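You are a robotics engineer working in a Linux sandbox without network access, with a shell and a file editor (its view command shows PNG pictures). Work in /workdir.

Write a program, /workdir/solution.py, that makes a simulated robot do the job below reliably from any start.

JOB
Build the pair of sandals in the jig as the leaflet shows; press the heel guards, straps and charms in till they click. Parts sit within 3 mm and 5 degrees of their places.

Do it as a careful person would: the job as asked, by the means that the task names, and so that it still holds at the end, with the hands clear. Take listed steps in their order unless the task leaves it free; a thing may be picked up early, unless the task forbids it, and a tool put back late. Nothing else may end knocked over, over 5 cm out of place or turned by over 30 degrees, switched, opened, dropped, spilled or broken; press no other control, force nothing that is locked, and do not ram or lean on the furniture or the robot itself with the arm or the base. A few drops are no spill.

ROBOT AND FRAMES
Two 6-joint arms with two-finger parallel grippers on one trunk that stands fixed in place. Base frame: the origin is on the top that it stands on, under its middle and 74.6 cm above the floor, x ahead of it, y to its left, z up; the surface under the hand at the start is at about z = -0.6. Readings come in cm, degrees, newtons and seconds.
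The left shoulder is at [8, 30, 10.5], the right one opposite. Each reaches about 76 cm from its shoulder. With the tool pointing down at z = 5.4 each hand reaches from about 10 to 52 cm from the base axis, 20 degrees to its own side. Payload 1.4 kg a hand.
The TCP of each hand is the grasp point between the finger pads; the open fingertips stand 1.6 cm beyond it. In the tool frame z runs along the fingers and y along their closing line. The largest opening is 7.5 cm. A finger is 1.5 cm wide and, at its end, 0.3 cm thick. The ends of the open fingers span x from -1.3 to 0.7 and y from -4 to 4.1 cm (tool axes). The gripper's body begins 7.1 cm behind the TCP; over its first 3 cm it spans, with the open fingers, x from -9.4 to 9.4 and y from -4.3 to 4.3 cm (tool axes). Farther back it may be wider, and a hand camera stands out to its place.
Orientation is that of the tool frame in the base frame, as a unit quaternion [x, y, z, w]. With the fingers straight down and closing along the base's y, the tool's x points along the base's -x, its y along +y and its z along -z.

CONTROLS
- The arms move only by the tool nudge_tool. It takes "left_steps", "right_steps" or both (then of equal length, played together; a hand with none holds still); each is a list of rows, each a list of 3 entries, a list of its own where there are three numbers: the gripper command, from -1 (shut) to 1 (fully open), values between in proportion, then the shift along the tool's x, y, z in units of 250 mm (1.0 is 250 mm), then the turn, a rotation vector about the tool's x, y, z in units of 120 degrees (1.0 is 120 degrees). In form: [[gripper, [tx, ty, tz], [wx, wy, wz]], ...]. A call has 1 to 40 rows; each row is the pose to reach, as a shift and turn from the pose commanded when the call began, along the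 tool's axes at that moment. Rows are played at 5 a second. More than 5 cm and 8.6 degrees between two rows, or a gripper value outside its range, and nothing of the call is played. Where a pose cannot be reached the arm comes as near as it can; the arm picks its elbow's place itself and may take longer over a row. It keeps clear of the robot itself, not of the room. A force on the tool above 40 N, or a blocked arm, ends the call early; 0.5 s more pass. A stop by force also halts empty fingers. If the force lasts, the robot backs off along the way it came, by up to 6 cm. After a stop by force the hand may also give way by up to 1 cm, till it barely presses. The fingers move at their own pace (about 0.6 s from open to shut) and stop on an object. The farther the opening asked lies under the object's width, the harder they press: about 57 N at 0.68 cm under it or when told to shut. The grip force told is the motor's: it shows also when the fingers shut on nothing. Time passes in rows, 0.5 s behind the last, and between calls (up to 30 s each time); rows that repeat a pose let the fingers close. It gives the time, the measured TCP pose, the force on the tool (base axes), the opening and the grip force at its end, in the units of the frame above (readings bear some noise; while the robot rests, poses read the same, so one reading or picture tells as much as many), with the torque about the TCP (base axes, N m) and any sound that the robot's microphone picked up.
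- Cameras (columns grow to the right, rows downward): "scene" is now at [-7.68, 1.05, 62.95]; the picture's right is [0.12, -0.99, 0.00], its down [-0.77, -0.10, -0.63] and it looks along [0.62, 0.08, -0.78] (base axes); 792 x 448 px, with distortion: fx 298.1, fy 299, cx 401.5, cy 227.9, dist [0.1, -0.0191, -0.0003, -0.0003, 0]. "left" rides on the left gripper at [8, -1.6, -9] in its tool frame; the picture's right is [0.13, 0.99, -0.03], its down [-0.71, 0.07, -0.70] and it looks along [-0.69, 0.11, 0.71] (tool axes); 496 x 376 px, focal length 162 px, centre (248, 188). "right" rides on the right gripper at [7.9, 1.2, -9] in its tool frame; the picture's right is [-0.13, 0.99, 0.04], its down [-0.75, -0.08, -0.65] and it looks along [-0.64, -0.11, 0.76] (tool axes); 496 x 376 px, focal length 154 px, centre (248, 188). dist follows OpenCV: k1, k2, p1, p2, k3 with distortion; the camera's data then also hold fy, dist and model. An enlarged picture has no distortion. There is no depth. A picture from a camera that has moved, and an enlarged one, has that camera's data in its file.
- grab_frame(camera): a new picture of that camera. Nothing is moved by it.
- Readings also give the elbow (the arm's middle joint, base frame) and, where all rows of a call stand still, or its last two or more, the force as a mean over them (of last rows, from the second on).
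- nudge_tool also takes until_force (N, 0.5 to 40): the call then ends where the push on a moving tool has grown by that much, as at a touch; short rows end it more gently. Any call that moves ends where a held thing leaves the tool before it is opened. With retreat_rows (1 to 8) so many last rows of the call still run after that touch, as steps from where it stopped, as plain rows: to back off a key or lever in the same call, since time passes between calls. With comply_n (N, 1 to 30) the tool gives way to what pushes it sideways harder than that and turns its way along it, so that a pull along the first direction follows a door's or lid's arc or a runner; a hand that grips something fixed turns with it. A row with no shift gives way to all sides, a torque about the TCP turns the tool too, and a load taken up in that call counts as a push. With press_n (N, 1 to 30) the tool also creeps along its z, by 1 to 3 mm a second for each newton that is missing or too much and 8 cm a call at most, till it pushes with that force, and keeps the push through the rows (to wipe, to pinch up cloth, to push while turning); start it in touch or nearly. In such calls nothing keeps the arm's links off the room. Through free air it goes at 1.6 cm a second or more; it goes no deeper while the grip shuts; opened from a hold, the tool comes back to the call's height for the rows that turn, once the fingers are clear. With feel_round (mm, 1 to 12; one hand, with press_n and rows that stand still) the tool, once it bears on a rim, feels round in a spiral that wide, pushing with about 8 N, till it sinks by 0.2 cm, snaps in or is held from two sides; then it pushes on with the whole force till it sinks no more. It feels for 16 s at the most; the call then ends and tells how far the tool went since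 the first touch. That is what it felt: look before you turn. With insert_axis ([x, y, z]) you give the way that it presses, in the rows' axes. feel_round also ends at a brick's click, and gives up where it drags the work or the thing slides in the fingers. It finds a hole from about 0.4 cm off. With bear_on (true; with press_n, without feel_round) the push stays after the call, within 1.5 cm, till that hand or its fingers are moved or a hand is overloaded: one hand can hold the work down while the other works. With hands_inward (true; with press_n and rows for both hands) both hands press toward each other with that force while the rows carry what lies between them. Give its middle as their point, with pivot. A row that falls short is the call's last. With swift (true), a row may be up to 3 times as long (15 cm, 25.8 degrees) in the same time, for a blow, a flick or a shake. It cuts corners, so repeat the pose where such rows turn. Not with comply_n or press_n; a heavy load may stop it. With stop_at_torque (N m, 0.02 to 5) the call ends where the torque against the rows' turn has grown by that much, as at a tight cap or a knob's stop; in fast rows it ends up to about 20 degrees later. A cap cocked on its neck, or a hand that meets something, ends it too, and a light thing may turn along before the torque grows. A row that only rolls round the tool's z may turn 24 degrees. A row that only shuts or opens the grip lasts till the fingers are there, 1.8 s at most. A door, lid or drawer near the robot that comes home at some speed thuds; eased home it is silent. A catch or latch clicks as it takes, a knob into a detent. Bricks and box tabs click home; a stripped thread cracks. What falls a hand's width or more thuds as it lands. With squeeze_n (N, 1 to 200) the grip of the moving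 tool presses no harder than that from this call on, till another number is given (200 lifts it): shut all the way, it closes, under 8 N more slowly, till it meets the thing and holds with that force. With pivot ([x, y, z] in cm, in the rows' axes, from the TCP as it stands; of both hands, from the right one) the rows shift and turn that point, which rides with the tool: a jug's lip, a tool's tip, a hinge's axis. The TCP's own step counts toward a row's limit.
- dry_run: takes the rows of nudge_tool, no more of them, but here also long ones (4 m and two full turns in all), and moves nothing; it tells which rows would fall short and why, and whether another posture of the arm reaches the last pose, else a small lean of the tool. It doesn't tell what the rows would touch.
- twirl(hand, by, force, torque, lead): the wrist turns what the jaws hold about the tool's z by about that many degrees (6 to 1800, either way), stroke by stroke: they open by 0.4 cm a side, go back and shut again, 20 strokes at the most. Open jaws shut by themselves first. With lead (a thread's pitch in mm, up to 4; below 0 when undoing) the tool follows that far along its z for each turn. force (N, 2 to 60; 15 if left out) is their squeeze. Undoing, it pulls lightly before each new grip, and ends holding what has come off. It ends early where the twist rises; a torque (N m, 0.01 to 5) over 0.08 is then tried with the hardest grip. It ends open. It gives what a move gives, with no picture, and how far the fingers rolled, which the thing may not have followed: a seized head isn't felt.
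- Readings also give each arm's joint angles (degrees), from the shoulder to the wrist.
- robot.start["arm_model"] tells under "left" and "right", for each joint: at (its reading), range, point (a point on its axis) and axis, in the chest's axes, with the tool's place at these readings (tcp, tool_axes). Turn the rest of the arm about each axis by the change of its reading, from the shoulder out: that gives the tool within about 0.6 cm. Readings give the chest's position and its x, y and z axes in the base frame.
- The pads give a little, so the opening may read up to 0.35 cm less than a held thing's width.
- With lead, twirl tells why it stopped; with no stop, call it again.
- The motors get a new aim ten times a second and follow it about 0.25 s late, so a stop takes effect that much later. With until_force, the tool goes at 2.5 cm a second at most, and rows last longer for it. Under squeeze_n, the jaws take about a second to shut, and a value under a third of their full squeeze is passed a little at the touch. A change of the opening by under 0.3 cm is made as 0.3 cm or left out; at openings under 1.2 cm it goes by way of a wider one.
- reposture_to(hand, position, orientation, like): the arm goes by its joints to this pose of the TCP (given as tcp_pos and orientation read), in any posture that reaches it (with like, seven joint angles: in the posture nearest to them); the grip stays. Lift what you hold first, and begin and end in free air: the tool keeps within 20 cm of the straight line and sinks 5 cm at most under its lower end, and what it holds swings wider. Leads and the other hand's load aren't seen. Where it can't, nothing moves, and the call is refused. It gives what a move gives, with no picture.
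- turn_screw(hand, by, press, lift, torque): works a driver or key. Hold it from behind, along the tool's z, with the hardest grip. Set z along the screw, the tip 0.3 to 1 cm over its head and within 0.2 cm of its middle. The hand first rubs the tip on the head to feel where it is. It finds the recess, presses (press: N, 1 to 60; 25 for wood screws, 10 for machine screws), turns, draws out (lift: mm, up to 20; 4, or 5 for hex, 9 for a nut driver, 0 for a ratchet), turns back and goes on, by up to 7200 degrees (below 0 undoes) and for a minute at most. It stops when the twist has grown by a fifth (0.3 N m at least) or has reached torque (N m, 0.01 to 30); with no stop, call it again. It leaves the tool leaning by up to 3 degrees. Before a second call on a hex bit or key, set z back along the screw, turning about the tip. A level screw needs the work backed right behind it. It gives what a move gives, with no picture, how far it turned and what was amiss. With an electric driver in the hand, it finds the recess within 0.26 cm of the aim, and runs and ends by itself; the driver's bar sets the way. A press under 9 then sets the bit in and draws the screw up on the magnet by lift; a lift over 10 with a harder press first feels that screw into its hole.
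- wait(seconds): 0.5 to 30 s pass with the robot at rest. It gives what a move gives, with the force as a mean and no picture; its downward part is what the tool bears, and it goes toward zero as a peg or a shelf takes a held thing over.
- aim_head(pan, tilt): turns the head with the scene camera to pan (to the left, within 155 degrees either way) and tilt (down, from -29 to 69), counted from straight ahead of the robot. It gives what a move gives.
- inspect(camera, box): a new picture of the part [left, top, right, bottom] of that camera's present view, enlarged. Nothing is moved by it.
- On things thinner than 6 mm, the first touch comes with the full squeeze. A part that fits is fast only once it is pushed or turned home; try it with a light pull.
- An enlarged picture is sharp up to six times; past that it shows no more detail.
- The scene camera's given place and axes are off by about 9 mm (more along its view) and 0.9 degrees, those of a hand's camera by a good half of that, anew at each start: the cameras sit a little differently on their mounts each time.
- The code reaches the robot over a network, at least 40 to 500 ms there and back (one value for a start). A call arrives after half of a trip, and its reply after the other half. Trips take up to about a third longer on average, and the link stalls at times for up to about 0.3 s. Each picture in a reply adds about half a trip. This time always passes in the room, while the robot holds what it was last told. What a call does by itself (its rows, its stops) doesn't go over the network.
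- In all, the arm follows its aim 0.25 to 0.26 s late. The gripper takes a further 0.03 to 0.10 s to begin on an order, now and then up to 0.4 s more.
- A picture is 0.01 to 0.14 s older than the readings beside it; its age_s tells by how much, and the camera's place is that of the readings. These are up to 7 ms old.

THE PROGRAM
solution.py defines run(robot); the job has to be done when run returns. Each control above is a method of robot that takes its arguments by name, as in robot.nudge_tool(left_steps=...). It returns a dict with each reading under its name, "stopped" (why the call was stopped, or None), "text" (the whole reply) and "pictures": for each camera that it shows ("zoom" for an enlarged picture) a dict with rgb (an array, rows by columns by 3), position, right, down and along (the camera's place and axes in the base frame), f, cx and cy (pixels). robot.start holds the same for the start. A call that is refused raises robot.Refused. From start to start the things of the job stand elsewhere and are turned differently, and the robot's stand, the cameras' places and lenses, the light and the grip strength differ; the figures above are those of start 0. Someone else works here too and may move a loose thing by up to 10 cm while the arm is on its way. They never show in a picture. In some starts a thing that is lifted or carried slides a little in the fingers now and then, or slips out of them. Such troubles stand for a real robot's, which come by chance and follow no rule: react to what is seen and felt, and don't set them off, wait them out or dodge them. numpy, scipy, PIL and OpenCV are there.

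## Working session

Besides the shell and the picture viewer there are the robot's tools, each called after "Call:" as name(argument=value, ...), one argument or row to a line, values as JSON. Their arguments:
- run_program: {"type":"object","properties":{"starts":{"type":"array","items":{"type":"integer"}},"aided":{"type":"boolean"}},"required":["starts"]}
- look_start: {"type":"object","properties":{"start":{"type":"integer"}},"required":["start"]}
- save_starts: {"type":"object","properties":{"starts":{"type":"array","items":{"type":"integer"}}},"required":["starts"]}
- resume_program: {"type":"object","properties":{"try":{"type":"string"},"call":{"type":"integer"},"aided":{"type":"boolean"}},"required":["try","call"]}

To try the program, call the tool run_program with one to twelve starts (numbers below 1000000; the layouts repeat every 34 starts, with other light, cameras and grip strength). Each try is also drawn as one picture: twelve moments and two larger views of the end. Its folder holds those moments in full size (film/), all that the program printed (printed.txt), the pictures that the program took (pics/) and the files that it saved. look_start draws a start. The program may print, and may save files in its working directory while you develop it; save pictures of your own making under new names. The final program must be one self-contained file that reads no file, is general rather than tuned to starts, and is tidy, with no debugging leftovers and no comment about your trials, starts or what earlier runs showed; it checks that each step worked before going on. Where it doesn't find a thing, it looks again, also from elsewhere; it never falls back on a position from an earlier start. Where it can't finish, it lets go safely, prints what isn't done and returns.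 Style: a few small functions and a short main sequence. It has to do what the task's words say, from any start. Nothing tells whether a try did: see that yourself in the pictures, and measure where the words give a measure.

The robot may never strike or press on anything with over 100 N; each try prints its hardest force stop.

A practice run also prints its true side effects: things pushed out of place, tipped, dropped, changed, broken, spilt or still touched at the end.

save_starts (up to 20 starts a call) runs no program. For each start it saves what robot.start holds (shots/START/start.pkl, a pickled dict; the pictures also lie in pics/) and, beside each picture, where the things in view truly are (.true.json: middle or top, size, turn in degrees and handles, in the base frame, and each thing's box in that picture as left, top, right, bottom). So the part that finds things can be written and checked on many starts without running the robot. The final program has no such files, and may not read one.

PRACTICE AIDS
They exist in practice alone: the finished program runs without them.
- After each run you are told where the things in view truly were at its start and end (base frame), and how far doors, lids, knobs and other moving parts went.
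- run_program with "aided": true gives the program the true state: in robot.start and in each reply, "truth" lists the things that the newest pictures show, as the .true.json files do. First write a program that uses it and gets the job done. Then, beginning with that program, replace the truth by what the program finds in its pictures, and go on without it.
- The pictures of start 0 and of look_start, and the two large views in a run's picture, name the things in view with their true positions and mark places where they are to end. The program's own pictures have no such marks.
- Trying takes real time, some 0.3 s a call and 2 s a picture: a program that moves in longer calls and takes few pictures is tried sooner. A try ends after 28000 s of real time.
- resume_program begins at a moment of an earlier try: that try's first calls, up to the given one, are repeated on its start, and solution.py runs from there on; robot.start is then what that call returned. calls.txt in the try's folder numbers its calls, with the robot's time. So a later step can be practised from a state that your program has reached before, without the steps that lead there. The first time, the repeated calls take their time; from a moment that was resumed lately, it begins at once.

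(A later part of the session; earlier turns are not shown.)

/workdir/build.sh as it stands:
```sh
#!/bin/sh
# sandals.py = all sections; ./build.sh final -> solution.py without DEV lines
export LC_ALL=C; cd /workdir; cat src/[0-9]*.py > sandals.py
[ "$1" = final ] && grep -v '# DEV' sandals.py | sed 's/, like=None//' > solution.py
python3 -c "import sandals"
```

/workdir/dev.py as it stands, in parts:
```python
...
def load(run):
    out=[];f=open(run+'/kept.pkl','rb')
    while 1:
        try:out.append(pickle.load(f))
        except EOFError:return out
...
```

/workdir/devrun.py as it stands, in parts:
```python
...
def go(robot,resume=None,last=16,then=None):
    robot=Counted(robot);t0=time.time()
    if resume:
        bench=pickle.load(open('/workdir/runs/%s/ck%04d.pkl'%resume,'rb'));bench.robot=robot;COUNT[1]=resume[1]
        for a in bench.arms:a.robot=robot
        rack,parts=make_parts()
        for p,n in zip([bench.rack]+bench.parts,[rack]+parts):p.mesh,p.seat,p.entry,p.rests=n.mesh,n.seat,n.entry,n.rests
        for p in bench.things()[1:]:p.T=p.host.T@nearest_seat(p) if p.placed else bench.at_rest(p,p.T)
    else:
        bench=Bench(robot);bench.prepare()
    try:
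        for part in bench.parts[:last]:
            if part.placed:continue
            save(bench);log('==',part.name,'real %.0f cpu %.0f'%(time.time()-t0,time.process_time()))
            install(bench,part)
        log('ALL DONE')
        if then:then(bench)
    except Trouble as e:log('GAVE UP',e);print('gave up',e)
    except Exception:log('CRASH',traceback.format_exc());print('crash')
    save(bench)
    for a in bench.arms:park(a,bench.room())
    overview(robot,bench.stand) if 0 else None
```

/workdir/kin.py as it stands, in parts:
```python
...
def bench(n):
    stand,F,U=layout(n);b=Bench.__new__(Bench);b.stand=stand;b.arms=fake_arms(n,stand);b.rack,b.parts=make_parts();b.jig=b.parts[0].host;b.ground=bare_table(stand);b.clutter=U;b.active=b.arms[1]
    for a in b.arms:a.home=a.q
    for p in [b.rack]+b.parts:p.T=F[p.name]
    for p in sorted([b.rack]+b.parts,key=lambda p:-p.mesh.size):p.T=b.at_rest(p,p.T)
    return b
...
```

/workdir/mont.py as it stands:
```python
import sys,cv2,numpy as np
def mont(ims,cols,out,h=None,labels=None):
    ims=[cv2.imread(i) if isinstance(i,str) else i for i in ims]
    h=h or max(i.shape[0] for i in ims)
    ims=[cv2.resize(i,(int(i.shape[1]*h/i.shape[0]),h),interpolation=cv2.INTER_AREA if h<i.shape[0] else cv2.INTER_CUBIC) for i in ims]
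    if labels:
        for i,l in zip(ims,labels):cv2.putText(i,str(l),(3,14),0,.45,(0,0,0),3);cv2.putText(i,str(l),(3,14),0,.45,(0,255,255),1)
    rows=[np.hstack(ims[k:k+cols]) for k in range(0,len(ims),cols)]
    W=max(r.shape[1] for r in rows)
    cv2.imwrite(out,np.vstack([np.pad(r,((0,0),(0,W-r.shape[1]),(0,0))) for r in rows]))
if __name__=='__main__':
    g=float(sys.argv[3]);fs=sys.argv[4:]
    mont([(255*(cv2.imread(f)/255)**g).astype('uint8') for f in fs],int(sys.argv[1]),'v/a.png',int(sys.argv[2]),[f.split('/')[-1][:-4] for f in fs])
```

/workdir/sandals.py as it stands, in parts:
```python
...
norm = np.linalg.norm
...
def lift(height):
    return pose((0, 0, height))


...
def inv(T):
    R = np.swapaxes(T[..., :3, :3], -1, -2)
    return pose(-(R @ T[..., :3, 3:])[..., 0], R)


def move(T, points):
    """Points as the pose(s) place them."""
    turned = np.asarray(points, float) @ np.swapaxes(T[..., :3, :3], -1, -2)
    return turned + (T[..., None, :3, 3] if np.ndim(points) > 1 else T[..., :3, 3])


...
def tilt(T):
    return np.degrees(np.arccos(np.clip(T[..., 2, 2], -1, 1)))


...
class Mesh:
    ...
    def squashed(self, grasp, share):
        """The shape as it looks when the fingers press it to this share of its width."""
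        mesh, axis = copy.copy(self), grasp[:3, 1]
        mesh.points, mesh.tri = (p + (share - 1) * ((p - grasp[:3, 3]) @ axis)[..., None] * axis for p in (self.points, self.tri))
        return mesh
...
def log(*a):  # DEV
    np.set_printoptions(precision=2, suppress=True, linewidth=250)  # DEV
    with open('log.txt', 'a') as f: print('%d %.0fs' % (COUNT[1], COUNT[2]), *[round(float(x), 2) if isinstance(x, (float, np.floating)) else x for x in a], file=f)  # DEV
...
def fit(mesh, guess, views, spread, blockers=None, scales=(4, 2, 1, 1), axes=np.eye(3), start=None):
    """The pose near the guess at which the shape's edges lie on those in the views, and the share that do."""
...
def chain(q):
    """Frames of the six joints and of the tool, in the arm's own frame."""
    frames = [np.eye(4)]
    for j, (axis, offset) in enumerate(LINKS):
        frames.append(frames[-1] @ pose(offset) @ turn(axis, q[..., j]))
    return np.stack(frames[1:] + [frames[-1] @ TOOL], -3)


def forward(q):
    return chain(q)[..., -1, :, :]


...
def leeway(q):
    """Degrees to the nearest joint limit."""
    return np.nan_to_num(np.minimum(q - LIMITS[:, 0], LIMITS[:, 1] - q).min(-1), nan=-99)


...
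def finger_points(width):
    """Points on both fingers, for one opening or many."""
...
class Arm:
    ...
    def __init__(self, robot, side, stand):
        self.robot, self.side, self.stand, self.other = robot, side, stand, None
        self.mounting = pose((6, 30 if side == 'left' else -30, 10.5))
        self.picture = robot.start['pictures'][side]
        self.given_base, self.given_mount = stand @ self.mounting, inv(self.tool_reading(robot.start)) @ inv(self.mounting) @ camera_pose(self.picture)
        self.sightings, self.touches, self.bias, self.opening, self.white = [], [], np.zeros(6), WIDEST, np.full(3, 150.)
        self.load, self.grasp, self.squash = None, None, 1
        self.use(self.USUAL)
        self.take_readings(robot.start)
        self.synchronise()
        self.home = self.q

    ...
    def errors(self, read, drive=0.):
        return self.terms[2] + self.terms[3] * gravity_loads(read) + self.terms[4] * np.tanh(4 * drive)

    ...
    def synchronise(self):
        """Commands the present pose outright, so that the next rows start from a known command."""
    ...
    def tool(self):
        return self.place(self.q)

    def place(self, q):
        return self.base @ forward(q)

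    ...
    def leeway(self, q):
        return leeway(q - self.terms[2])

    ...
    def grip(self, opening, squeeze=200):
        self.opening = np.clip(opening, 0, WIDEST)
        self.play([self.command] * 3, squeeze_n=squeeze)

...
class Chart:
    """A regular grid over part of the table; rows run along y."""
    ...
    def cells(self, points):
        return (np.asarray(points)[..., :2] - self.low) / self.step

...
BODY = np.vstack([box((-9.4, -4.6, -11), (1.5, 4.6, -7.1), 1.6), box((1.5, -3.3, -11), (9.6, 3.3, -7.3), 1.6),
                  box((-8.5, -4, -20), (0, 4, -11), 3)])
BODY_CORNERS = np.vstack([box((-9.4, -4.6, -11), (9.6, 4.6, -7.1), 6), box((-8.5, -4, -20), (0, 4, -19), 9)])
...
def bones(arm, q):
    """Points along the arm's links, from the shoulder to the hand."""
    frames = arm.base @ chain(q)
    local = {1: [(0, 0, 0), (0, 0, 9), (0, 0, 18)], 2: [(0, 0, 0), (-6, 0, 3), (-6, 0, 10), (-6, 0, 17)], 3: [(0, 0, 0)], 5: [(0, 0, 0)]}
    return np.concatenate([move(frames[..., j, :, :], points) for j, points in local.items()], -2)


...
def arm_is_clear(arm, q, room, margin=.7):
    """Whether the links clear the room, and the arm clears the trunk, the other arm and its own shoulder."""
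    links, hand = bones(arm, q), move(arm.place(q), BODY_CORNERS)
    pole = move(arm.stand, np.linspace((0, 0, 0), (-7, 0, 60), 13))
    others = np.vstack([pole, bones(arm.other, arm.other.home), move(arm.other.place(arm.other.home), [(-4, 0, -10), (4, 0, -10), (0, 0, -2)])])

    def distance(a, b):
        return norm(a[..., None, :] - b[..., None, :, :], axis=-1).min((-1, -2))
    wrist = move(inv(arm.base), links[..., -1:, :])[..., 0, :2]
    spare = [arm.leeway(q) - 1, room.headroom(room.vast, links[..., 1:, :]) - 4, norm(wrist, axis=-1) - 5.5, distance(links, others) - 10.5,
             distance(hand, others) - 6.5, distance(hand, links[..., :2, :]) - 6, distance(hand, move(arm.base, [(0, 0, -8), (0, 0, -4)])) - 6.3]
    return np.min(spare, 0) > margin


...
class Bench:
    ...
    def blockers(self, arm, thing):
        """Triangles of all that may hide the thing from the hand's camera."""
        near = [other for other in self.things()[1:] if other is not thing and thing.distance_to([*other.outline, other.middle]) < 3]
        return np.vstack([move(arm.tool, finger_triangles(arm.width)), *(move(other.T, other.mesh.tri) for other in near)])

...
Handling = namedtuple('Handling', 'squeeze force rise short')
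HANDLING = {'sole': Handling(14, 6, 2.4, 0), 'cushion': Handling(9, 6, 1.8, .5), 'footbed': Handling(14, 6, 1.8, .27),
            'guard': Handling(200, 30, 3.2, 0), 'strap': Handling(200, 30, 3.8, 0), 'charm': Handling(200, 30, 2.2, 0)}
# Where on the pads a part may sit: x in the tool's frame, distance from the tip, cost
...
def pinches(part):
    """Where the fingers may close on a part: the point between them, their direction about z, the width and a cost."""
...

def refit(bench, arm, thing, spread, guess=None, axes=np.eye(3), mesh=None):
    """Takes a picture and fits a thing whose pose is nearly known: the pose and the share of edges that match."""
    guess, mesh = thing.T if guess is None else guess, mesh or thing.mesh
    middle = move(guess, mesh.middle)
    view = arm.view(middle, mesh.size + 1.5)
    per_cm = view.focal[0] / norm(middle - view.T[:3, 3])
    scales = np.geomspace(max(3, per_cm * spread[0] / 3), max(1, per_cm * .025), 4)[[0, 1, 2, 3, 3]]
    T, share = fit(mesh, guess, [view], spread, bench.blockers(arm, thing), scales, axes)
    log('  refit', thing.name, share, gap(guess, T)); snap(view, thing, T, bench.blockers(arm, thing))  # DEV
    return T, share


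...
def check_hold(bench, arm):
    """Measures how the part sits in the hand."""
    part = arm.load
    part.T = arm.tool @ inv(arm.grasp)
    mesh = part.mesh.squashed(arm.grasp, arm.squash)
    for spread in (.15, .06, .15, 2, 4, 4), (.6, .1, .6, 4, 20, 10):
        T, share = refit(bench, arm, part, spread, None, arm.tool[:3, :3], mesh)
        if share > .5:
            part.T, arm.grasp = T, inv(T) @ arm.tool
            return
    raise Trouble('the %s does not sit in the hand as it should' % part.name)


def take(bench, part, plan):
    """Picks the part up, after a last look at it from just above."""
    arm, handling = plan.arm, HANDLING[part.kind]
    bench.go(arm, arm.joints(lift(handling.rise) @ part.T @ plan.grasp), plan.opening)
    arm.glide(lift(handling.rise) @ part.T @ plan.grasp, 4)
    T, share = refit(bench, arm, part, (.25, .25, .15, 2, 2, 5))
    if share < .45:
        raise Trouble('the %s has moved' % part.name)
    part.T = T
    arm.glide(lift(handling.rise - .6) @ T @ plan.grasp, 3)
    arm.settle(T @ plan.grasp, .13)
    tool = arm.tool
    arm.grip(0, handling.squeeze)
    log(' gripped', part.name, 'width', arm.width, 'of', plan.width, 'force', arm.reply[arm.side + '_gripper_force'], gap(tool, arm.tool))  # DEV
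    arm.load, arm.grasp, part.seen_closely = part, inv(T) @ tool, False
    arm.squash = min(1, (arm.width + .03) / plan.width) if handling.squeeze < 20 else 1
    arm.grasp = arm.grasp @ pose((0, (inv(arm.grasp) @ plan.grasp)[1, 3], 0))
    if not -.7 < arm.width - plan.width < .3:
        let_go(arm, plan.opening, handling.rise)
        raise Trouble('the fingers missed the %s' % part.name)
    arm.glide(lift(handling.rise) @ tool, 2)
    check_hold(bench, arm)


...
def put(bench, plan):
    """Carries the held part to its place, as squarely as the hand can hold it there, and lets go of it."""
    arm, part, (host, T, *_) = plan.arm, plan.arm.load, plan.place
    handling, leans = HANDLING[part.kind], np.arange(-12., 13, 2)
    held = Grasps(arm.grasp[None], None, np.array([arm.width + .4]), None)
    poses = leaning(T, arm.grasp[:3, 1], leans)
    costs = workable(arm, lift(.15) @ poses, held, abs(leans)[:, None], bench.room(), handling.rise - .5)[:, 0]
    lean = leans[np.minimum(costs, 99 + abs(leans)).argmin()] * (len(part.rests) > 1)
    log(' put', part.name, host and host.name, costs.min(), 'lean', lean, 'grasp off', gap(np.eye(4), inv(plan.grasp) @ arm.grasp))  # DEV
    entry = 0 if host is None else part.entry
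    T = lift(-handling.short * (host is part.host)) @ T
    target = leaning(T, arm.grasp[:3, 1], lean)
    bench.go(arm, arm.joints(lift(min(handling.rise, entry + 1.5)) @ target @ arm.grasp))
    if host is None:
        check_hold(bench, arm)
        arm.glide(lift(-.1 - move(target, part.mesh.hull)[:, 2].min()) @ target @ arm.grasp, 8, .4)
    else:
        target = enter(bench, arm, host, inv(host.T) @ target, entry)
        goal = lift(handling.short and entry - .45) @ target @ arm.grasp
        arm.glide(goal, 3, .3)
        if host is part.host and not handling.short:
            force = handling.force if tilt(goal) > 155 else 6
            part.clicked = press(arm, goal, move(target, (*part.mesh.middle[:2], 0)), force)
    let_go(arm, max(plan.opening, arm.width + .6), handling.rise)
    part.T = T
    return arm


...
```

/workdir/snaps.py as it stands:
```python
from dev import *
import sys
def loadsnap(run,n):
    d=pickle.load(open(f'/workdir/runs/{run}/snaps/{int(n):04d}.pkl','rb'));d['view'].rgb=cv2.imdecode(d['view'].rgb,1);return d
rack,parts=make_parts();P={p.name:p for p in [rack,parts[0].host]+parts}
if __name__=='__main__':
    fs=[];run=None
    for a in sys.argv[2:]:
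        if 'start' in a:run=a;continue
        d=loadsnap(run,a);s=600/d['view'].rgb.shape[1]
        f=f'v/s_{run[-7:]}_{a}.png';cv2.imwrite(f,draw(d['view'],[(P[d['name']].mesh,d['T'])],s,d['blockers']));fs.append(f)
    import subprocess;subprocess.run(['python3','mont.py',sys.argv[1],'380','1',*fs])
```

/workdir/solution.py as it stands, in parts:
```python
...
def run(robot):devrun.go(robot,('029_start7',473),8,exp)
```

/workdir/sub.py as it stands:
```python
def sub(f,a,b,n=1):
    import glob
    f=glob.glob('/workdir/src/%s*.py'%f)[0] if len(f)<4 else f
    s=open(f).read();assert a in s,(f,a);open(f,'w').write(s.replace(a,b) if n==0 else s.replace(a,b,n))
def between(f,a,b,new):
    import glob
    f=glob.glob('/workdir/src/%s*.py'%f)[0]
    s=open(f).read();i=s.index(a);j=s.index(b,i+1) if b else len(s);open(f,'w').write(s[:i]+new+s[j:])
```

View /workdir/v/a.png

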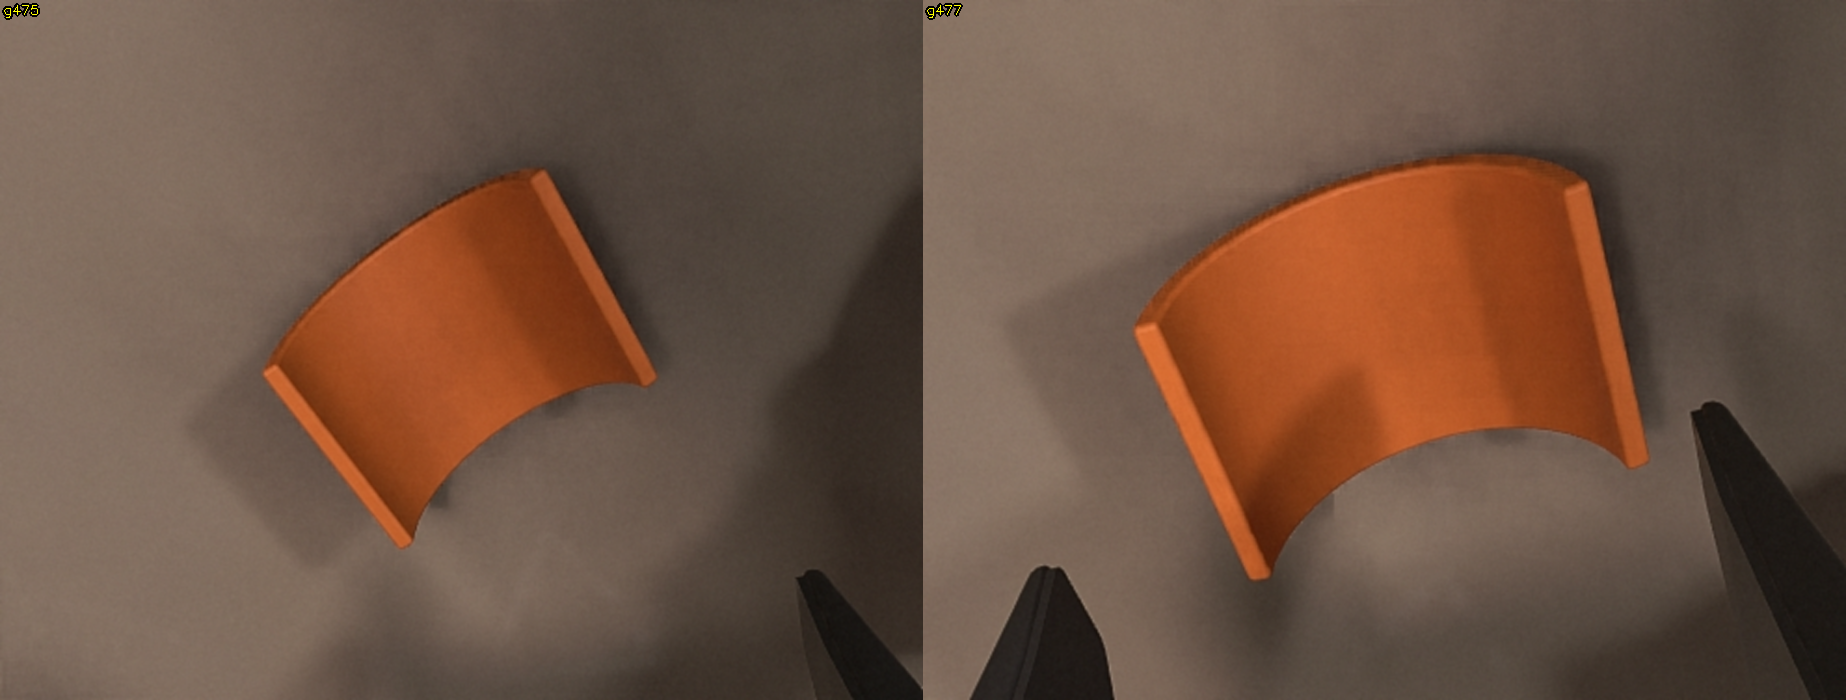

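```bash
cd /workdir && export OPENBLAS_NUM_THREADS=1 && cat > t38.py <<'E'
from dev import *
import collections,re
D=pickle.load(open('runs/030_start7/dry.pkl','rb'))
print(collections.Counter(re.sub(r'[-\d.]+','#',t)[:150] for _,_,t in D).most_common(8))
b=pickle.load(open('runs/029_start7/ck0473.pkl','rb'))
A={a.side:a for a in b.arms}
rows=[]
for side,q,t in D:
    a=A[side];qq=q+a.errors(q)
    links,hand=bones(a,qq),move(a.place(qq),BODY_CORNERS)
    pole=move(a.stand,np.linspace((0,0,0),(-7,0,60),13))
    d=lambda x,y:norm(x[:,None]-y[None],axis=-1).min()
    wrist=move(inv(a.base),links[-1])[:2]
    rows.append(('body' in t,norm(wrist)-5.5,d(links,pole)-10.5,d(hand,pole)-6.5,d(hand,links[:2])-6,d(hand,move(a.base,[(0,0,-8),(0,0,-4)]))-6.3))
R=np.array(rows);bad=R[:,0]>0;sp=R[:,1:].min(1)
print(bad.sum(),len(R));print('bad but allowed',(bad&(sp>.7)).sum(),'good but refused',(~bad&(sp<.7)).sum())
np.set_printoptions(precision=1,suppress=True,linewidth=200)
for i in np.flatnonzero(bad&(sp>.7))[:25]:print(D[i][0],D[i][1],R[i,1:],forward(D[i][1])[:3,3])
E
python3 t38.py
```

```text
[('every row is in reach', 270), ('left hand would fall short: row # (row #: joint # at its end (# is at the shoulder); short by # cm and # degrees; no clear posture reaches the last po', 121), ('right hand would fall short: row # (row #: joint # at its end (# is at the shoulder); short by # cm and # degrees; no clear posture reaches the last p', 111), ("left hand would fall short: row # (row #: the arm would meet the robot's body; short by # cm and # degrees; no clear posture reaches the last pose fro", 90), ("right hand would fall short: row # (row #: the arm would meet the robot's body; short by # cm and # degrees; no clear posture reaches the last pose fr", 75), ('right hand would fall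 short: row # (row #: joint # at its end (# is at the shoulder); short by # cm and # degrees; another posture of the arm reaches ', 66), ('left hand would fall short: row # (row #: joint # at its end (# is at the shoulder); short by # cm and # degrees; another posture of the arm reaches t', 46), ("left hand would fall short: row # (row #: the arm would meet the robot's body; short by # cm and # degrees; another posture of the arm reaches the las", 10)]
184 800
bad but allowed 14 good but refused 338
left [ 62.3 -23.1 152.2  45.8   4.5 -87.8] [ 9.7 10.8 32.9  3.4  5.5] [ 12.6  11.8 -10.1]
left [-48.9 -37.5 157.1  36.7  54.6  73.8] [ 7.8 14.5  7.7  3.   4.8] [  3.  -20.3  -5.2]
left [ 82.9 -36.9 155.3  37.3 -12.2  53.7] [ 8.2  5.8 26.8  2.   3.9] [-4.7 18.3 -7.2]
left [-35.2 -26.5 148.   41.3  53.   53.6] [11.1 17.8 11.4  2.2  2.4] [  8.1 -19.3  -4.2]
left [-58.9 -43.6 158.7  38.8  39.9  60. ] [ 6.4 12.6  6.3  1.2  1.8] [  1.9 -18.1  -7.1]
left [-75.2 -18.4 132.9  82.1  -4.8  51.5] [11.1  7.4  6.5  2.3  6.3] [ 7.  -7.5 -1.6]
left [ 97.5 -39.8 155.4  53.5  37.8 -81.5] [ 5.8  7.2 28.3  0.8  3.6] [11.9 14.2 -2.6]
left [ 51.5 -20.8 156.5  32.6 -33.2  48.9] [10.2 12.1 30.   2.2  3.8] [ 0.1 19.2 -8.4]
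right [ 99.3 -40.  156.9  16.5 -11.  -88.5] [ 9.6  8.   2.   6.4 10.3] [-3.3 27.2 -2.5]
right [ 97.5 -41.8 155.5  34.6 -11.3 -40.1] [7.9 9.8 2.6 1.1 1.2] [-3.  18.9 -7.1]
right [-102.   -52.2  164.9   41.3  -20.4  -82.5] [ 4.1  8.7 29.7  0.8  2.5] [ -1.7 -16.3 -10. ]
right [ 52.2 -30.7 168.8 -11.1 -31.4 -38.6] [ 9.9 16.4  9.1  1.8  4.6] [10.8 24.1 -8.1]
right [106.8 -43.8 164.2  16.1   4.    9.9] [7.7 9.8 3.4 2.1 1.5] [-5.8 20.5 -8.6]
right [104.8 -49.7 160.9  44.3  46.2 104.3] [ 4.8 12.8  3.   1.4  4.1] [ 4.4 18.7 -5.8]
```

```bash
cd /workdir && export OPENBLAS_NUM_THREADS=1 && cat >> t38.py <<'E'
print('----')
bad=np.array(['no clear' in t for _,_,t in D]);print(bad.sum(),'bad but allowed',(bad&(sp>.7)).sum(),'good but refused',(~bad&(sp<.7)).sum())
for i in np.flatnonzero(bad&(sp>0))[:30]:print(D[i][0],D[i][1],R[i,1:],forward(D[i][1])[:3,3],re.findall('row \d: (.*?); no',D[i][2]))
for k in range(1,6):print(k,np.sort(R[~bad,k])[:12])
q=np.array([68.9,-33.6,158.4,16.4,-2.3,-17.2]);a=A['right'];print(move(a.mounting,chain(q)[:,:3,3]))
print(np.sort([d[1][2] for d,x in zip(D,bad) if not x])[-20:])
E
python3 t38.py | sed -n '/----/,$p'; grep -m1 STOP runs/029_start7/log.txt
```

```text
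----
398 bad but allowed 24 good but refused 134
left [ 62.3 -23.1 152.2  45.8   4.5 -87.8] [ 9.7 10.8 32.9  3.4  5.5] [ 12.6  11.8 -10.1] ["the arm would meet the robot's body; short by 1.2 cm and 5.0 degrees"]
left [107.9 -31.7 152.2  60.9  29.6 -67.1] [ 6.8 11.1 28.7  0.5  2.6] [ 8.1 13.2 -4.6] ["the arm would meet the robot's body; short by 4.3 cm and 21.0 degrees"]
left [-73.1  24.3 107.3  74.3  47.7   1.5] [26.7  7.5  0.4  5.5 10.4] [ -5.  -25.6  -2.6] ['joint 4 at its end (1 is at the shoulder); short by 39.0 cm and 102.0 degrees']
left [-86.9 -66.  150.6  63.8  29.7 -76.1] [ 0.3 13.5  7.7  0.5  3.9] [-11.3 -11.8   1.7] ['joint 4 at its end (1 is at the shoulder); short by 35.2 cm and 74.0 degrees']
left [-88.9 -29.3 156.8  35.9  13.7 105.4] [8.9 5.6 1.3 3.6 5.6] [  0.6 -20.3 -10.4] ['joint 4 at its end (1 is at the shoulder); short by 38.6 cm and 146.0 degrees']
left [ 82.9 -36.9 155.3  37.3 -12.2  53.7] [ 8.2  5.8 26.8  2.   3.9] [-4.7 18.3 -7.2] ["the arm would meet the robot's body; short by 1.1 cm and 2.0 degrees"]
left [-96.4 -30.  151.7  57.3  15.5  74.3] [7.6 6.1 2.7 0.1 1.8] [ -1.7 -11.9  -9.5] ["the arm would meet the robot's body; short by 15.5 cm and 63.0 degrees"]
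left [-106.4  -18.3  147.6   46.9    4.5  -99.2] [11.6  1.6  0.1  5.1  7. ] [-10.7 -16.4  -9.3] ['joint 4 at its end (1 is at the shoulder); short by 37.4 cm and 45.0 degrees']
left [ -35.3  -20.2  157.    39.3   52.6 -104.3] [ 9.2 17.7  5.7  2.7  3.7] [  4.  -22.2  -3. ] ['joint 4 at its end (1 is at the shoulder); short by 33.2 cm and 103.0 degrees']
left [-87.4 -45.7 156.6  44.8  53.4  75.3] [5.8 8.6 3.  1.4 3.2] [-10.1 -16.1  -4. ] ['joint 4 at its end (1 is at the shoulder); short by 37.5 cm and 139.0 degrees']
left [ -13.7  -46.9  146.4   77.5  -47.5 -117. ] [ 2.9 18.6 18.1  0.2  3.2] [12.9  6.7 -1.5] ["the arm would meet the robot's body; short by 1.5 cm and 5.0 degrees"]
left [-58.9 -43.6 158.7  38.8  39.9  60. ] [ 6.4 12.6  6.3  1.2  1.8] [  1.9 -18.1  -7.1] ["the arm would meet the robot's body; short by 15.3 cm and 46.0 degrees"]
left [-75.2 -18.4 132.9  82.1  -4.8  51.5] [11.1  7.4  6.5  2.3  6.3] [ 7.  -7.5 -1.6] ["the arm would meet the robot's body; short by 3.1 cm and 14.0 degrees"]
left [-69.9  -7.6 141.7  66.4  14.4 114.1] [12.5  8.   4.   2.7  4.9] [  4.4 -12.7 -10.2] ['joint 4 at its end (1 is at the shoulder); short by 33.7 cm and 140.0 degrees']
left [ 10.2 -19.1 147.8  75.1  44.  -45.5] [ 8.  16.2 13.7  0.5  2.8] [  8.8 -12.4  -0.2] ['joint 4 at its end (1 is at the shoulder); short by 22.2 cm and 81.0 degrees']
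left [ 31.6 -49.5 134.4  87.6   7.7 102.9] [ 1.5  8.4 22.   1.9  6. ] [7.4 6.9 1.2] ['joint 4 at its end (1 is at the shoulder); short by 11.6 cm and 32.0 degrees']
left [ 97.5 -39.8 155.4  53.5  37.8 -81.5] [ 5.8  7.2 28.3  0.8  3.6] [11.9 14.2 -2.6] ["the arm would meet the robot's body; short by 1.2 cm and 6.0 degrees"]
right [ 47.4 -33.9 159.4  51.1 -56.4  89.2] [ 6.  18.3  7.   0.9  2. ] [-4.3 19.4 -0.4] ['joint 4 at its end (1 is at the shoulder); short by 36.3 cm and 102.0 degrees']
right [  97.    13.9  159.3    8.9   59.6 -100.1] [11.7  5.7  5.2  5.8  6.6] [ 14.3  19.4 -10.1] ['joint 6 at its end (1 is at the shoulder); short by 19.1 cm and 76.0 degrees']
right [  53.5  -26.9  136.1   86.4  -25.7 -112.4] [ 8.  17.1 10.9  1.7  5.2] [ 3.3 10.4 -2.6] ['joint 4 at its end (1 is at the shoulder); short by 25.1 cm and 122.0 degrees']
right [  95.1  -52.2  160.8   45.6  -13.  -101.6] [ 4.3 13.4  8.2  0.7  3.4] [-1.1 17.7 -7.7] ['joint 4 at its end (1 is at the shoulder); short by 37.8 cm and 152.0 degrees']
right [-58.4 -20.1 158.3  43.7  55.8  95.9] [ 8.3 16.4 35.8  2.6  3.8] [ -2.6 -17.4  -9.9] ['joint 4 at its end (1 is at the shoulder); short by 31.7 cm and 106.0 degrees']
right [ 61.6   6.2 143.6  75.2  25.  -47.4] [11.8 12.6 11.1  0.2  2.1] [11.3 -0.  -4.7] ['joint 4 at its end (1 is at the shoulder); short by 20.3 cm and 98.0 degrees']
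right [ 99.3 -40.  156.9  16.5 -11.  -88.5] [ 9.6  8.   2.   6.4 10.3] [-3.3 27.2 -2.5] ["the arm would meet the robot's body; short by 1.4 cm and 5.0 degrees"]
right [-102.   -52.2  164.9   41.3  -20.4  -82.5] [ 4.1  8.7 29.7  0.8  2.5] [ -1.7 -16.3 -10. ] ["the arm would meet the robot's body; short by 13.3 cm and 13.0 degrees"]
right [ -71.6    8.9  137.1   80.4   11.8 -110.7] [14.1 24.8 35.1  0.6  3.2] [ -4.1 -11.1  -7.8] ['joint 4 at its end (1 is at the shoulder); short by 35.8 cm and 76.0 degrees']
right [  65.   -17.3  157.1   56.1  -57.  -105.5] [ 7.3 13.9  7.7  1.1  2.1] [-6.2 14.1 -9.2] ['joint 4 at its end (1 is at the shoulder); short by 37.0 cm and 134.0 degrees']
right [-112.9   -1.1  143.9   81.3  -38.8   64.4] [10.6 24.4 33.6  0.1  1.2] [  9.6 -12.   -1. ] ['joint 6 at its end (1 is at the shoulder); short by 16.9 cm and 88.0 degrees']
right [-42.5 -43.  157.4  28.4  -3.7  -5.2] [ 8.  10.9 30.3  0.6  0.5] [ 15.1 -12.9  -7.1] ["the arm would meet the robot's body; short by 11.3 cm and 12.0 degrees"]
right [-93.   -9.9 169.6  15.4 -55.3  97.1] [ 7.  20.9 34.   0.8  2.7] [ 15.4 -14.1  -8.1] ['joint 6 at its end (1 is at the shoulder); short by 15.7 cm and 75.0 degrees']
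1 [-2.7 -0.5 -0.2 -0.1  0.4  0.5  0.5  0.6  0.7  0.9  1.   1. ]
2 [-3.3 -2.6 -2.4 -2.4 -1.7  0.1  0.1  0.4  0.7  0.7  0.8  0.9]
3 [-5.4 -4.4 -4.  -3.8 -3.2 -3.  -2.8 -2.5 -2.4 -2.4 -2.2 -1.8]
4 [-4.4 -4.1 -3.8 -3.6 -3.6 -3.5 -3.4 -3.2 -3.2 -3.1 -3.  -2.9]
5 [-4.  -2.3 -2.2 -1.7 -1.6 -1.5 -1.1 -1.  -0.9 -0.7 -0.5 -0.5]
[[  6.  -30.   10.5]
 [  6.7 -28.1  10.5]
 [  1.5 -41.8  32.5]
 [  9.9 -19.8  23.4]
 [ 11.6 -15.5  17.7]
 [ 11.6 -15.5  17.7]
 [ 14.8  -9.    2. ]]
[168.7 168.8 168.9 169.1 169.4 170.  170.2 170.6 170.9 171.6 172.1 172.1 172.5 172.8 172.9 173.2 173.9 173.9 174.5 175. ]
456 932s STOP None  the arm would meet the robot's body; short by 0.7 cm and 3.0 degrees) right joints allow a turn about the tool's z of: [0.0, -100.0] chest position: [0.0, 0.02, 10.49] chest axes: [[1.0, 0.0, 0.0], [0.0, 1.0, 0.0], [0.0, 0.0, 1.0]] head pan, tilt: [0.1, 60.0] [ 68.71 -35.38 154.69  22.01  -2.4  -17.31] [ 68.85 -33.55 158.36  16.37  -2.34 -17.2 ]/workdir/t38.py:21: SyntaxWarning: invalid escape sequence '\d'
  for i in np.flatnonzero(bad&(sp>0))[:30]:print(D[i][0],D[i][1],R[i,1:],forward(D[i][1])[:3,3],re.findall('row \d: (.*?); no',D[i][2]))
```

```bash
cd /workdir && export OPENBLAS_NUM_THREADS=1 && cat > t39.py <<'E'
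from dev import *
import re
D=pickle.load(open('runs/030_start7/dry.pkl','rb'))
D.append(('right',np.array([68.9,-33.6,158.4,16.4,-2.3,-17.2]),"body; short by 0.7 no clear"))
pts=np.vstack([BODY,finger_points(7.5)])
ok=[(s,move(forward(q),pts)) for s,q,t in D if 'no clear' not in t and 'lean' not in t]
# lowest free height over the ground near the base, from postures that are fine
ch=Chart((-16,-22),(16,22),2)
H=np.full(ch.shape,30.)
for s,p in ok:
    p=p*(1,1 if s=='right' else -1,1)
    c=ch.cells(p).round().astype(int);m=((c>=0)&(c<ch.shape[::-1])).all(1)
    np.minimum.at(H,(c[m,1],c[m,0]),p[m,2]+10.5)
np.set_printoptions(linewidth=200);print(np.c_[np.arange(-22,23,2),H.round().astype(int)])
for s,q,t in D:
    m=re.findall(r"body; short by ([\d.]+)",t)
    if m and float(m[0])<2.5 and 'no clear' in t:
        p=move(forward(q),pts)*(1,1 if s=='right' else -1,1)+(0,0,10.5)
        d=norm(np.maximum(abs(p-(0,0,0))-(4.5,11,1.5),0),axis=1);i=d.argmin();d2=norm((p-(-6,30,0))[:,:2],axis=1)
        print(s,m[0],'%.1f'%d[i],p[i].round(1),pts[i].round(1),'trunk %.1f'%d2.min())
E
python3 t39.py
```

```text
[[-22   0   0   0   0   0  -1  -2  -1  -1  -2  -2  -2  -2  -2  -3  -1   0]
 [-20   0   1   2   2   0   1  -1  -2  -2  -1   2  -3  -3  -2  -3  -4   2]
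 [-18   0   1  -2  -1   0   0  -2  -2  -2  -2  -3  -2  -2  -2  -2  -3  -2]
 [-16  -1  -1  -2  -1   0   0  -2  -1  -2  -3  -4  -2  -2  -2  -2  -2  -2]
 [-14  -2  -3  -2  -2  -2  -3  -2  -2  -2  -3  -4  -3  -3  -3  -1  -1  -2]
 [-12   4   0   0  -1  -3  -4  -3  -1  -2  -2  -3  -4  -2  -2  -1  -1   0]
 [-10   2   3   3   4   1   1   3   1   2  -2  -3  -4   0  -1  -3  -3  -1]
 [ -8   6   4   3   3   1   1   5   7   6   6   1  -2   0  -1  -3  -2   0]
 [ -6   5   3   2   1   0   3  11   8   8   6   2  -2  -1   0  -1   0   0]
 [ -4  10   3   4   3   1   3  13  13  11   7   1  -1  -1   0  -1   0   1]
 [ -2  12   9   5   6   8   9  14  13  15  12   1  -1  -2   0  -1   0  -1]
 [  0  12   7   6   6   9  10  14  14  14  13   1  -1  -3  -2  -1  -1  -2]
 [  2   2   3   5   5   4   6  15  10   9   8   6  -1  -2  -1  -1  -1  -2]
 [  4   2   2   4   4   4   6  10  10   9   6   6   3   2  -1  -1  -2  -2]
 [  6   2   2   1   2   1   4   7   7   6   6   5   3   1   0  -2  -3   0]
 [  8  -1  -1   0   0  -1  -1  -1   5   4   4   3   3   0   0  -2  -1  -1]
 [ 10   1   0   0  -1  -2  -2  -3  -2   3   1   2   1  -2  -1  -1  -1   0]
 [ 12   3   2   1   1  -1  -3  -4   0   1   0   1  -1  -2  -4  -4  -2  -2]
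 [ 14   5   4   5   3   1   0  -1   0  -1   1   0   0   0  -4  -3  -3  -3]
 [ 16   3   3   5   5   0   1   1   0  -1   0  -2   1  -1  -3  -3  -2  -1]
 [ 18   4   1   2   4   3   1   1   1   0  -1   1   1  -3  -4  -3  -2  -1]
 [ 20   2   2   2   5   3   1   0   1  -1  -2  -1  -2  -3  -3  -3  -2  -2]
 [ 22   3   2   3   4  -1  -1   0   0  -2  -3   1  -1  -2  -2  -2   1  -1]]
left 1.2 1.4 [ 5.4 -9.7  2.5] [-5.   5.2 -3. ] trunk 39.1
left 1.7 15.2 [ 6.1 23.7  9.7] [-0.2  4.   1.6] trunk 0.4
left 2.4 6.7 [ 0.4 15.2  6.8] [ 9.6 -0.7 -7.3] trunk 0.6
left 0.7 8.9 [-7.7 16.5  7.7] [  9.6   3.3 -11. ] trunk 1.3
left 0.5 8.8 [7.6 2.3 9.7] [ 9.6 -3.3 -7.3] trunk 27.3
left 1.7 12.3 [-2.4 12.8 13.7] [ 9.6 -3.3 -7.3] trunk 3.3
left 1.1 2.7 [ -2.2 -12.8   3.6] [ 0.6 -5.2 -3. ] trunk 36.5
left 1.5 7.0 [ 9.9 -7.1  6. ] [0.6 4.  1.6] trunk 24.8
left 2.1 1.4 [4.9 4.9 2.9] [-8.5  6.3 -5.2] trunk 22.7
left 0.9 5.7 [6.9 2.  6.6] [ 0.6  6.3 -5.2] trunk 21.3
left 0.5 9.1 [ 3.2  2.  10.6] [ 9.6  3.3 -7.3] trunk 26.2
left 1.1 8.8 [ 5.3 -6.5 10.2] [ 0.6 -4.   1.6] trunk 25.6
left 1.2 3.9 [ 2.  -8.2  5.4] [-8.5  6.3 -5.2] trunk 36.3
left 1.7 7.8 [ 6.5 -5.5  9.1] [-8.5  6.3 -5.2] trunk 21.7
left 1.4 8.7 [ 8.7 -1.2  9.1] [ 0.6 -4.   1.6] trunk 26.6
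left 1.4 6.7 [8.3 4.5 7.1] [ 0.6 -4.   1.6] trunk 17.5
right 1.5 8.1 [8.3 7.5 8.6] [-0.5 -4.   1.6] trunk 19.9
right 1.4 9.5 [-4.9 18.3  7.6] [-3.9  6.3 -5.2] trunk 0.7
right 1.0 0.0 [ 3.5 -1.6  1.1] [-9.4  4.6 -8.4] trunk 24.6
right 1.7 11.9 [ 2.  -2.7 13.4] [-8.5  6.3 -5.2] trunk 23.7
right 1.2 2.5 [ 1.6 12.3  3.7] [ 0.6 -5.8 -4.1] trunk 9.0
right 1.6 6.3 [ 7.8 -8.4  6.9] [-0.5 -4.   1.6] trunk 26.4
right 1.7 7.7 [4.2 3.5 9.2] [-8.5  6.3 -5.2] trunk 20.5
right 0.7 0.0 [4.3 9.3 1.4] [ 9.6  3.3 -7.3] trunk 8.9
```

```bash
cd /workdir && export OPENBLAS_NUM_THREADS=1
cat > /tmp/e.py <<'E'
from sub import *
sub('8_',"""'guard': Handling(200, 30, 3.2, 0), 'strap': Handling(200, 30, 3.8, 0)""","""'guard': Handling(9, 30, 3.2, 0), 'strap': Handling(9, 30, 3.8, 0)""")
sub('8_',"'footbed': Handling(14,","'footbed': Handling(10,")
sub('9_',"""    arm.grip(0, handling.squeeze)
""","""    arm.firm = plan.width < 2
    arm.grip(0, 200 if arm.firm else handling.squeeze)
""")
sub('9_',"min(1, (arm.width + .03) / plan.width) if handling.squeeze < 20 else 1","1 if arm.firm else min(1, (arm.width + .03) / plan.width)")
sub('9_',"if not -.7 < arm.width - plan.width < .3:","if not .8 * plan.width - .35 < arm.width < plan.width + .3:")
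sub('9_',"if tilt(goal) > 155 else 6","if tilt(goal) > 155 and arm.firm else 6")
sub('4_',"self.load, self.grasp, self.squash = None, None, 1","self.load, self.grasp, self.squash, self.firm, self.barred = None, None, 1, False, []")
sub('4_',"""                self.synchronise()
                raise""","""                self.barred.append(self.command + self.errors(self.command))
                self.synchronise()
                raise""")
sub('6_',"""    spare = [arm.leeway(q) - 1,""","""    plate = norm((abs(move(inv(arm.base @ lift(-10.5)), hand)) - (4.5, 11, 1.5)).clip(0), axis=-1).min(-1)
    spare = [*(abs(q - barred).max(-1) - 6 for barred in arm.barred), plate - 1.5, arm.leeway(q) - 1,""")
sub('devrun.py',"        for a in bench.arms:a.robot=robot\n        rack","        for a in bench.arms:a.robot=robot;a.__dict__.setdefault('barred',[])\n        rack")
E
python3 /tmp/e.py 2>&1 || (cp /tmp/e.py e.py; python3 e.py); ./build.sh
cat > S <<'E'
#!/bin/sh
# S last [folder call] : dev solution.py
R=None; [ -n "$2" ] && R="('$2',$3)"
printf "import sys\nsys.path.insert(0,'/workdir')\nimport devrun\ndef run(robot):devrun.go(robot,$R,$1)\n" > /workdir/solution.py
E
chmod +x S; ./S 12 029_start7 473; cat solution.py
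```

```text
import sys
sys.path.insert(0,'/workdir')
import devrun
def run(robot):devrun.go(robot,('029_start7',473),12)
```

Call:
resume_program(
  try="029_start7",
  call=473,
)

```text
start 7: the program ran to its end; ended at 1100 s after 65 calls; force stops 0; side effects: none; picture: runs/031_start7/film.png
truly, at the start (base frame, cm): left-foot sandal sole middle [29.0, 44.7, 0.3], turned 100.0 degrees; round heel cushion middle [23.6, -0.7, -0.4], turned 90.0 degrees; square toe cushion middle [17.6, 22.0, -0.4], turned -73.0 degrees; left-foot footbed middle [20.5, 35.2, -0.3], turned -113.0 degrees; right-foot sandal sole middle [38.3, -39.3, 0.3], turned 128.0 degrees; round heel cushion middle [21.3, -27.7, -0.4], turned 146.0 degrees; square toe cushion middle [25.6, -15.0, -0.4], turned -42.0 degrees; right-foot footbed middle [38.4, -20.1, -0.3], turned -78.0 degrees; orange heel guard middle [14.5, -5.2, 0.3], turned -178.0 degrees; orange sandal strap middle [32.0, 24.3, 1.6], turned 178.0 degrees; yellow star charm middle [18.6, 17.5, 0.0], turned -152.0 degrees; blue ball charm middle [24.0, 20.9, 0.0], turned 92.0 degrees; white cloud charm middle [42.0, -18.4, 0.7], turned -133.0 degrees; teal heel guard middle [19.0, 10.6, 0.3], turned -50.0 degrees; teal sandal strap middle [52.1, -23.1, 1.6], turned -21.0 degrees; purple flower charm middle [46.2, -11.2, 0.0], turned -169.0 degrees
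truly, at the end (base frame, cm): left-foot sandal sole middle [35.4, 10.4, 0.7], turned -85.0 degrees; left-foot footbed middle [35.6, 10.4, 1.7], turned -85.0 degrees; right-foot sandal sole middle [36.2, 0.4, 0.7], turned -86.0 degrees; right-foot footbed middle [36.5, 0.5, 1.7], turned -86.0 degrees; orange heel guard middle [19.3, -2.2, 1.1], turned 32.0 degrees; orange sandal strap middle [32.0, 24.3, 1.6], turned 178.0 degrees; yellow star charm middle [18.6, 17.5, 0.0], turned -152.0 degrees; blue ball charm middle [24.0, 20.9, 0.0], turned 92.0 degrees; white cloud charm middle [35.9, -35.6, -0.2], turned 5.0 degrees; teal heel guard middle [8.8, 12.4, 0.3], turned -10.0 degrees; teal sandal strap middle [52.1, -23.1, 1.6], turned -21.0 degrees; purple flower charm middle [46.2, -11.2, 0.0], turned -169.0 degrees; red heart charm middle [42.7, 23.7, 0.0], turned 30.0 degrees; green diamond charm middle [34.5, 37.4, 0.0], turned 119.0 degrees; leaflet middle [56.8, 42.1, 12.5], turned -91.0 degrees
orange heel guard: the orange heel guard does not sit in the hand as it should
orange heel guard: the orange heel guard does not sit in the hand as it should
gave up the orange heel guard could not be fitted
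```

```bash
cd /workdir && ./L 031_start7
```

```text
473 == orange guard real 0 cpu 1
475 rec orange guard .99 [.03 .01 -.13 3.57 -.23 -.22] tilt 90.42 low -.17
475 aside orange guard right 12.48 None [28.16 -.03] tilt 90.0 90.0 tool 6.65 6.65 lean 0 w 4.89 5.99
478 refit orange guard .71 [-.06 -.04 -.13 2.9 -.11 .11]
482 gripped orange guard width 4.03 of 4.89 force 9.2 [-.07 -.01 -.02 -.03 .18 .04]
484 refit orange guard .68 [.05 .02 -.06 -.07 -.18 .08]
484 put orange guard None .5 lean .0 grasp off [-.05 .02 -.15 .13 -.16 .28]
486 refit orange guard .71 [.01 -.01 .01 .08 .03 .12]
491 rec orange guard .94 [-.26 -.02 -.08 -.02 -3.09 .42] tilt 90.33 low -.11
491 aside orange guard right 9.44 None [7.71 -16.2] tilt 90.0 .0 tool 42.43 48.0 lean 0 w 4.89 5.99
494 refit orange guard .7 [-.25 .01 -.07 -.59 -3.25 -.11]
500 gripped orange guard width 4.13 of 4.89 force 5.2 [.01 -. . -.01 -.07 .09]
502 refit orange guard .76 [-.03 -.01 .06 .32 -3.17 -.34]
502 put orange guard None 1.38 lean .0 grasp off [-.01 -.05 .04 -2.62 .55 1.79]
505 refit orange guard .85 [-.01 -.02 -.01 -.05 .39 -.32]
510 rec orange guard .93 [.02 .03 -.01 .03 .45 -.01] tilt .45 low -.02
510 direct orange guard right 1.27 sole [-5. -5.63] tilt .0 .0 tool 12.0 12.0 lean 0 w .27 1.37
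513 refit orange guard .87 [-.18 -.03 -.11 .4 .4 .41]
516 gripped orange guard width .22 of .27 force 51.5 [.01 . -.01 .02 -.14 .01]
518 refit orange guard .29 [.05 -.02 .07 .56 -1.7 3.4]
519 refit orange guard .42 [.06 -.15 -.15 -7.4 -3.83 -12.56]
519 TROUBLE orange guard the orange guard does not sit in the hand as it should
524 rec orange guard .94 [-.03 .14 -.07 -.63 .12 6.03] tilt .36 low -.02
524 direct orange guard left 1.27 sole [-5. -5.63] tilt .0 .0 tool .0 .0 lean 0 w .27 1.37
528 refit orange guard .81 [-.14 .19 .02 -.17 -.03 -.27]
531 gripped orange guard width .26 of .27 force 50.7 [-.02 .03 .04 -.05 .02 .06]
533 refit orange guard .22 [.05 -.1 .07 .97 -.85 -2.76]
534 refit orange guard .19 [-.02 -.02 .16 7.79 -.92 5.39]
534 TROUBLE orange guard the orange guard does not sit in the hand as it should
537 GAVE UP the orange guard could not be fitted
```

```bash
cd /workdir && python3 snaps.py 3 031_start7 502 513 518 519 528 533
```

```text
(no output)
```

View /workdir/v/a.png

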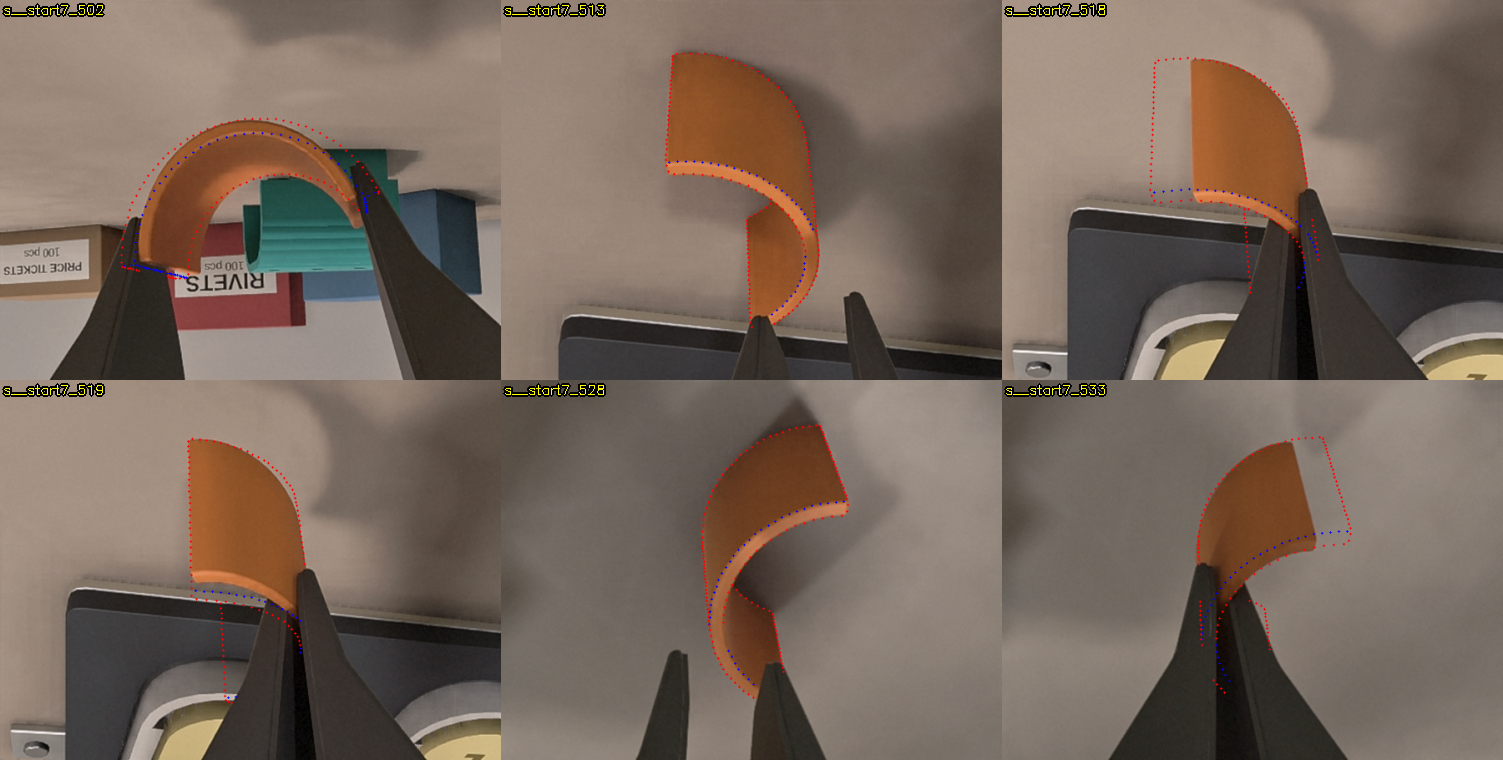

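```bash
cd /workdir && export OPENBLAS_NUM_THREADS=1 && cat > e.py <<'E'
from sub import *
sub('9_',"""    arm.firm = plan.width < 2
    arm.grip(0, 200 if arm.firm else handling.squeeze)
""","""    arm.grip(0, handling.squeeze)
""")
sub('9_',"""    arm.squash = 1 if arm.firm else min(1, (arm.width + .03) / plan.width)
""","""    shares = [1] if part.kind == 'charm' else [min(1, (arm.width + .03) / plan.width)] if plan.width > 2 else np.arange(.7, 1.01, .05)
    arm.shapes = [part.mesh.squashed(plan.grasp, share) for share in shares]
""")
sub('9_',"if tilt(goal) > 155 and arm.firm else 6","if tilt(goal) > 155 and part.kind == 'charm' else 6")
sub('9_',"""    mesh = part.mesh.squashed(arm.grasp, arm.squash)
""","")
sub('9_',"arm.tool[:3, :3], mesh)","arm.tool[:3, :3], arm.shapes)")
sub('9_',"axes=np.eye(3), mesh=None):","axes=np.eye(3), shapes=None):")
sub('9_',"else guess, mesh or thing.mesh","else guess, thing.mesh")
sub('9_',"""    T, share = fit(mesh, guess, [view], spread, bench.blockers(arm, thing), scales, axes)
""","""    fits = [fit(shape, guess, [view], spread, bench.blockers(arm, thing), scales, axes) for shape in shapes or [mesh]]
    T, share = max(fits, key=lambda found: found[1])
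    if len(fits) > 1: log('  shapes', np.array([f[1] for f in fits]))  # DEV
""")
sub('4_',"self.load, self.grasp, self.squash, self.firm, self.barred = None, None, 1, False, []","self.load, self.grasp, self.shapes, self.barred = None, None, None, []")
sub('8_',"'guard': Handling(9,","'guard': Handling(6,")
E
python3 e.py; ./build.sh; ./S 12 031_start7 537
```

```text
(no output)
```

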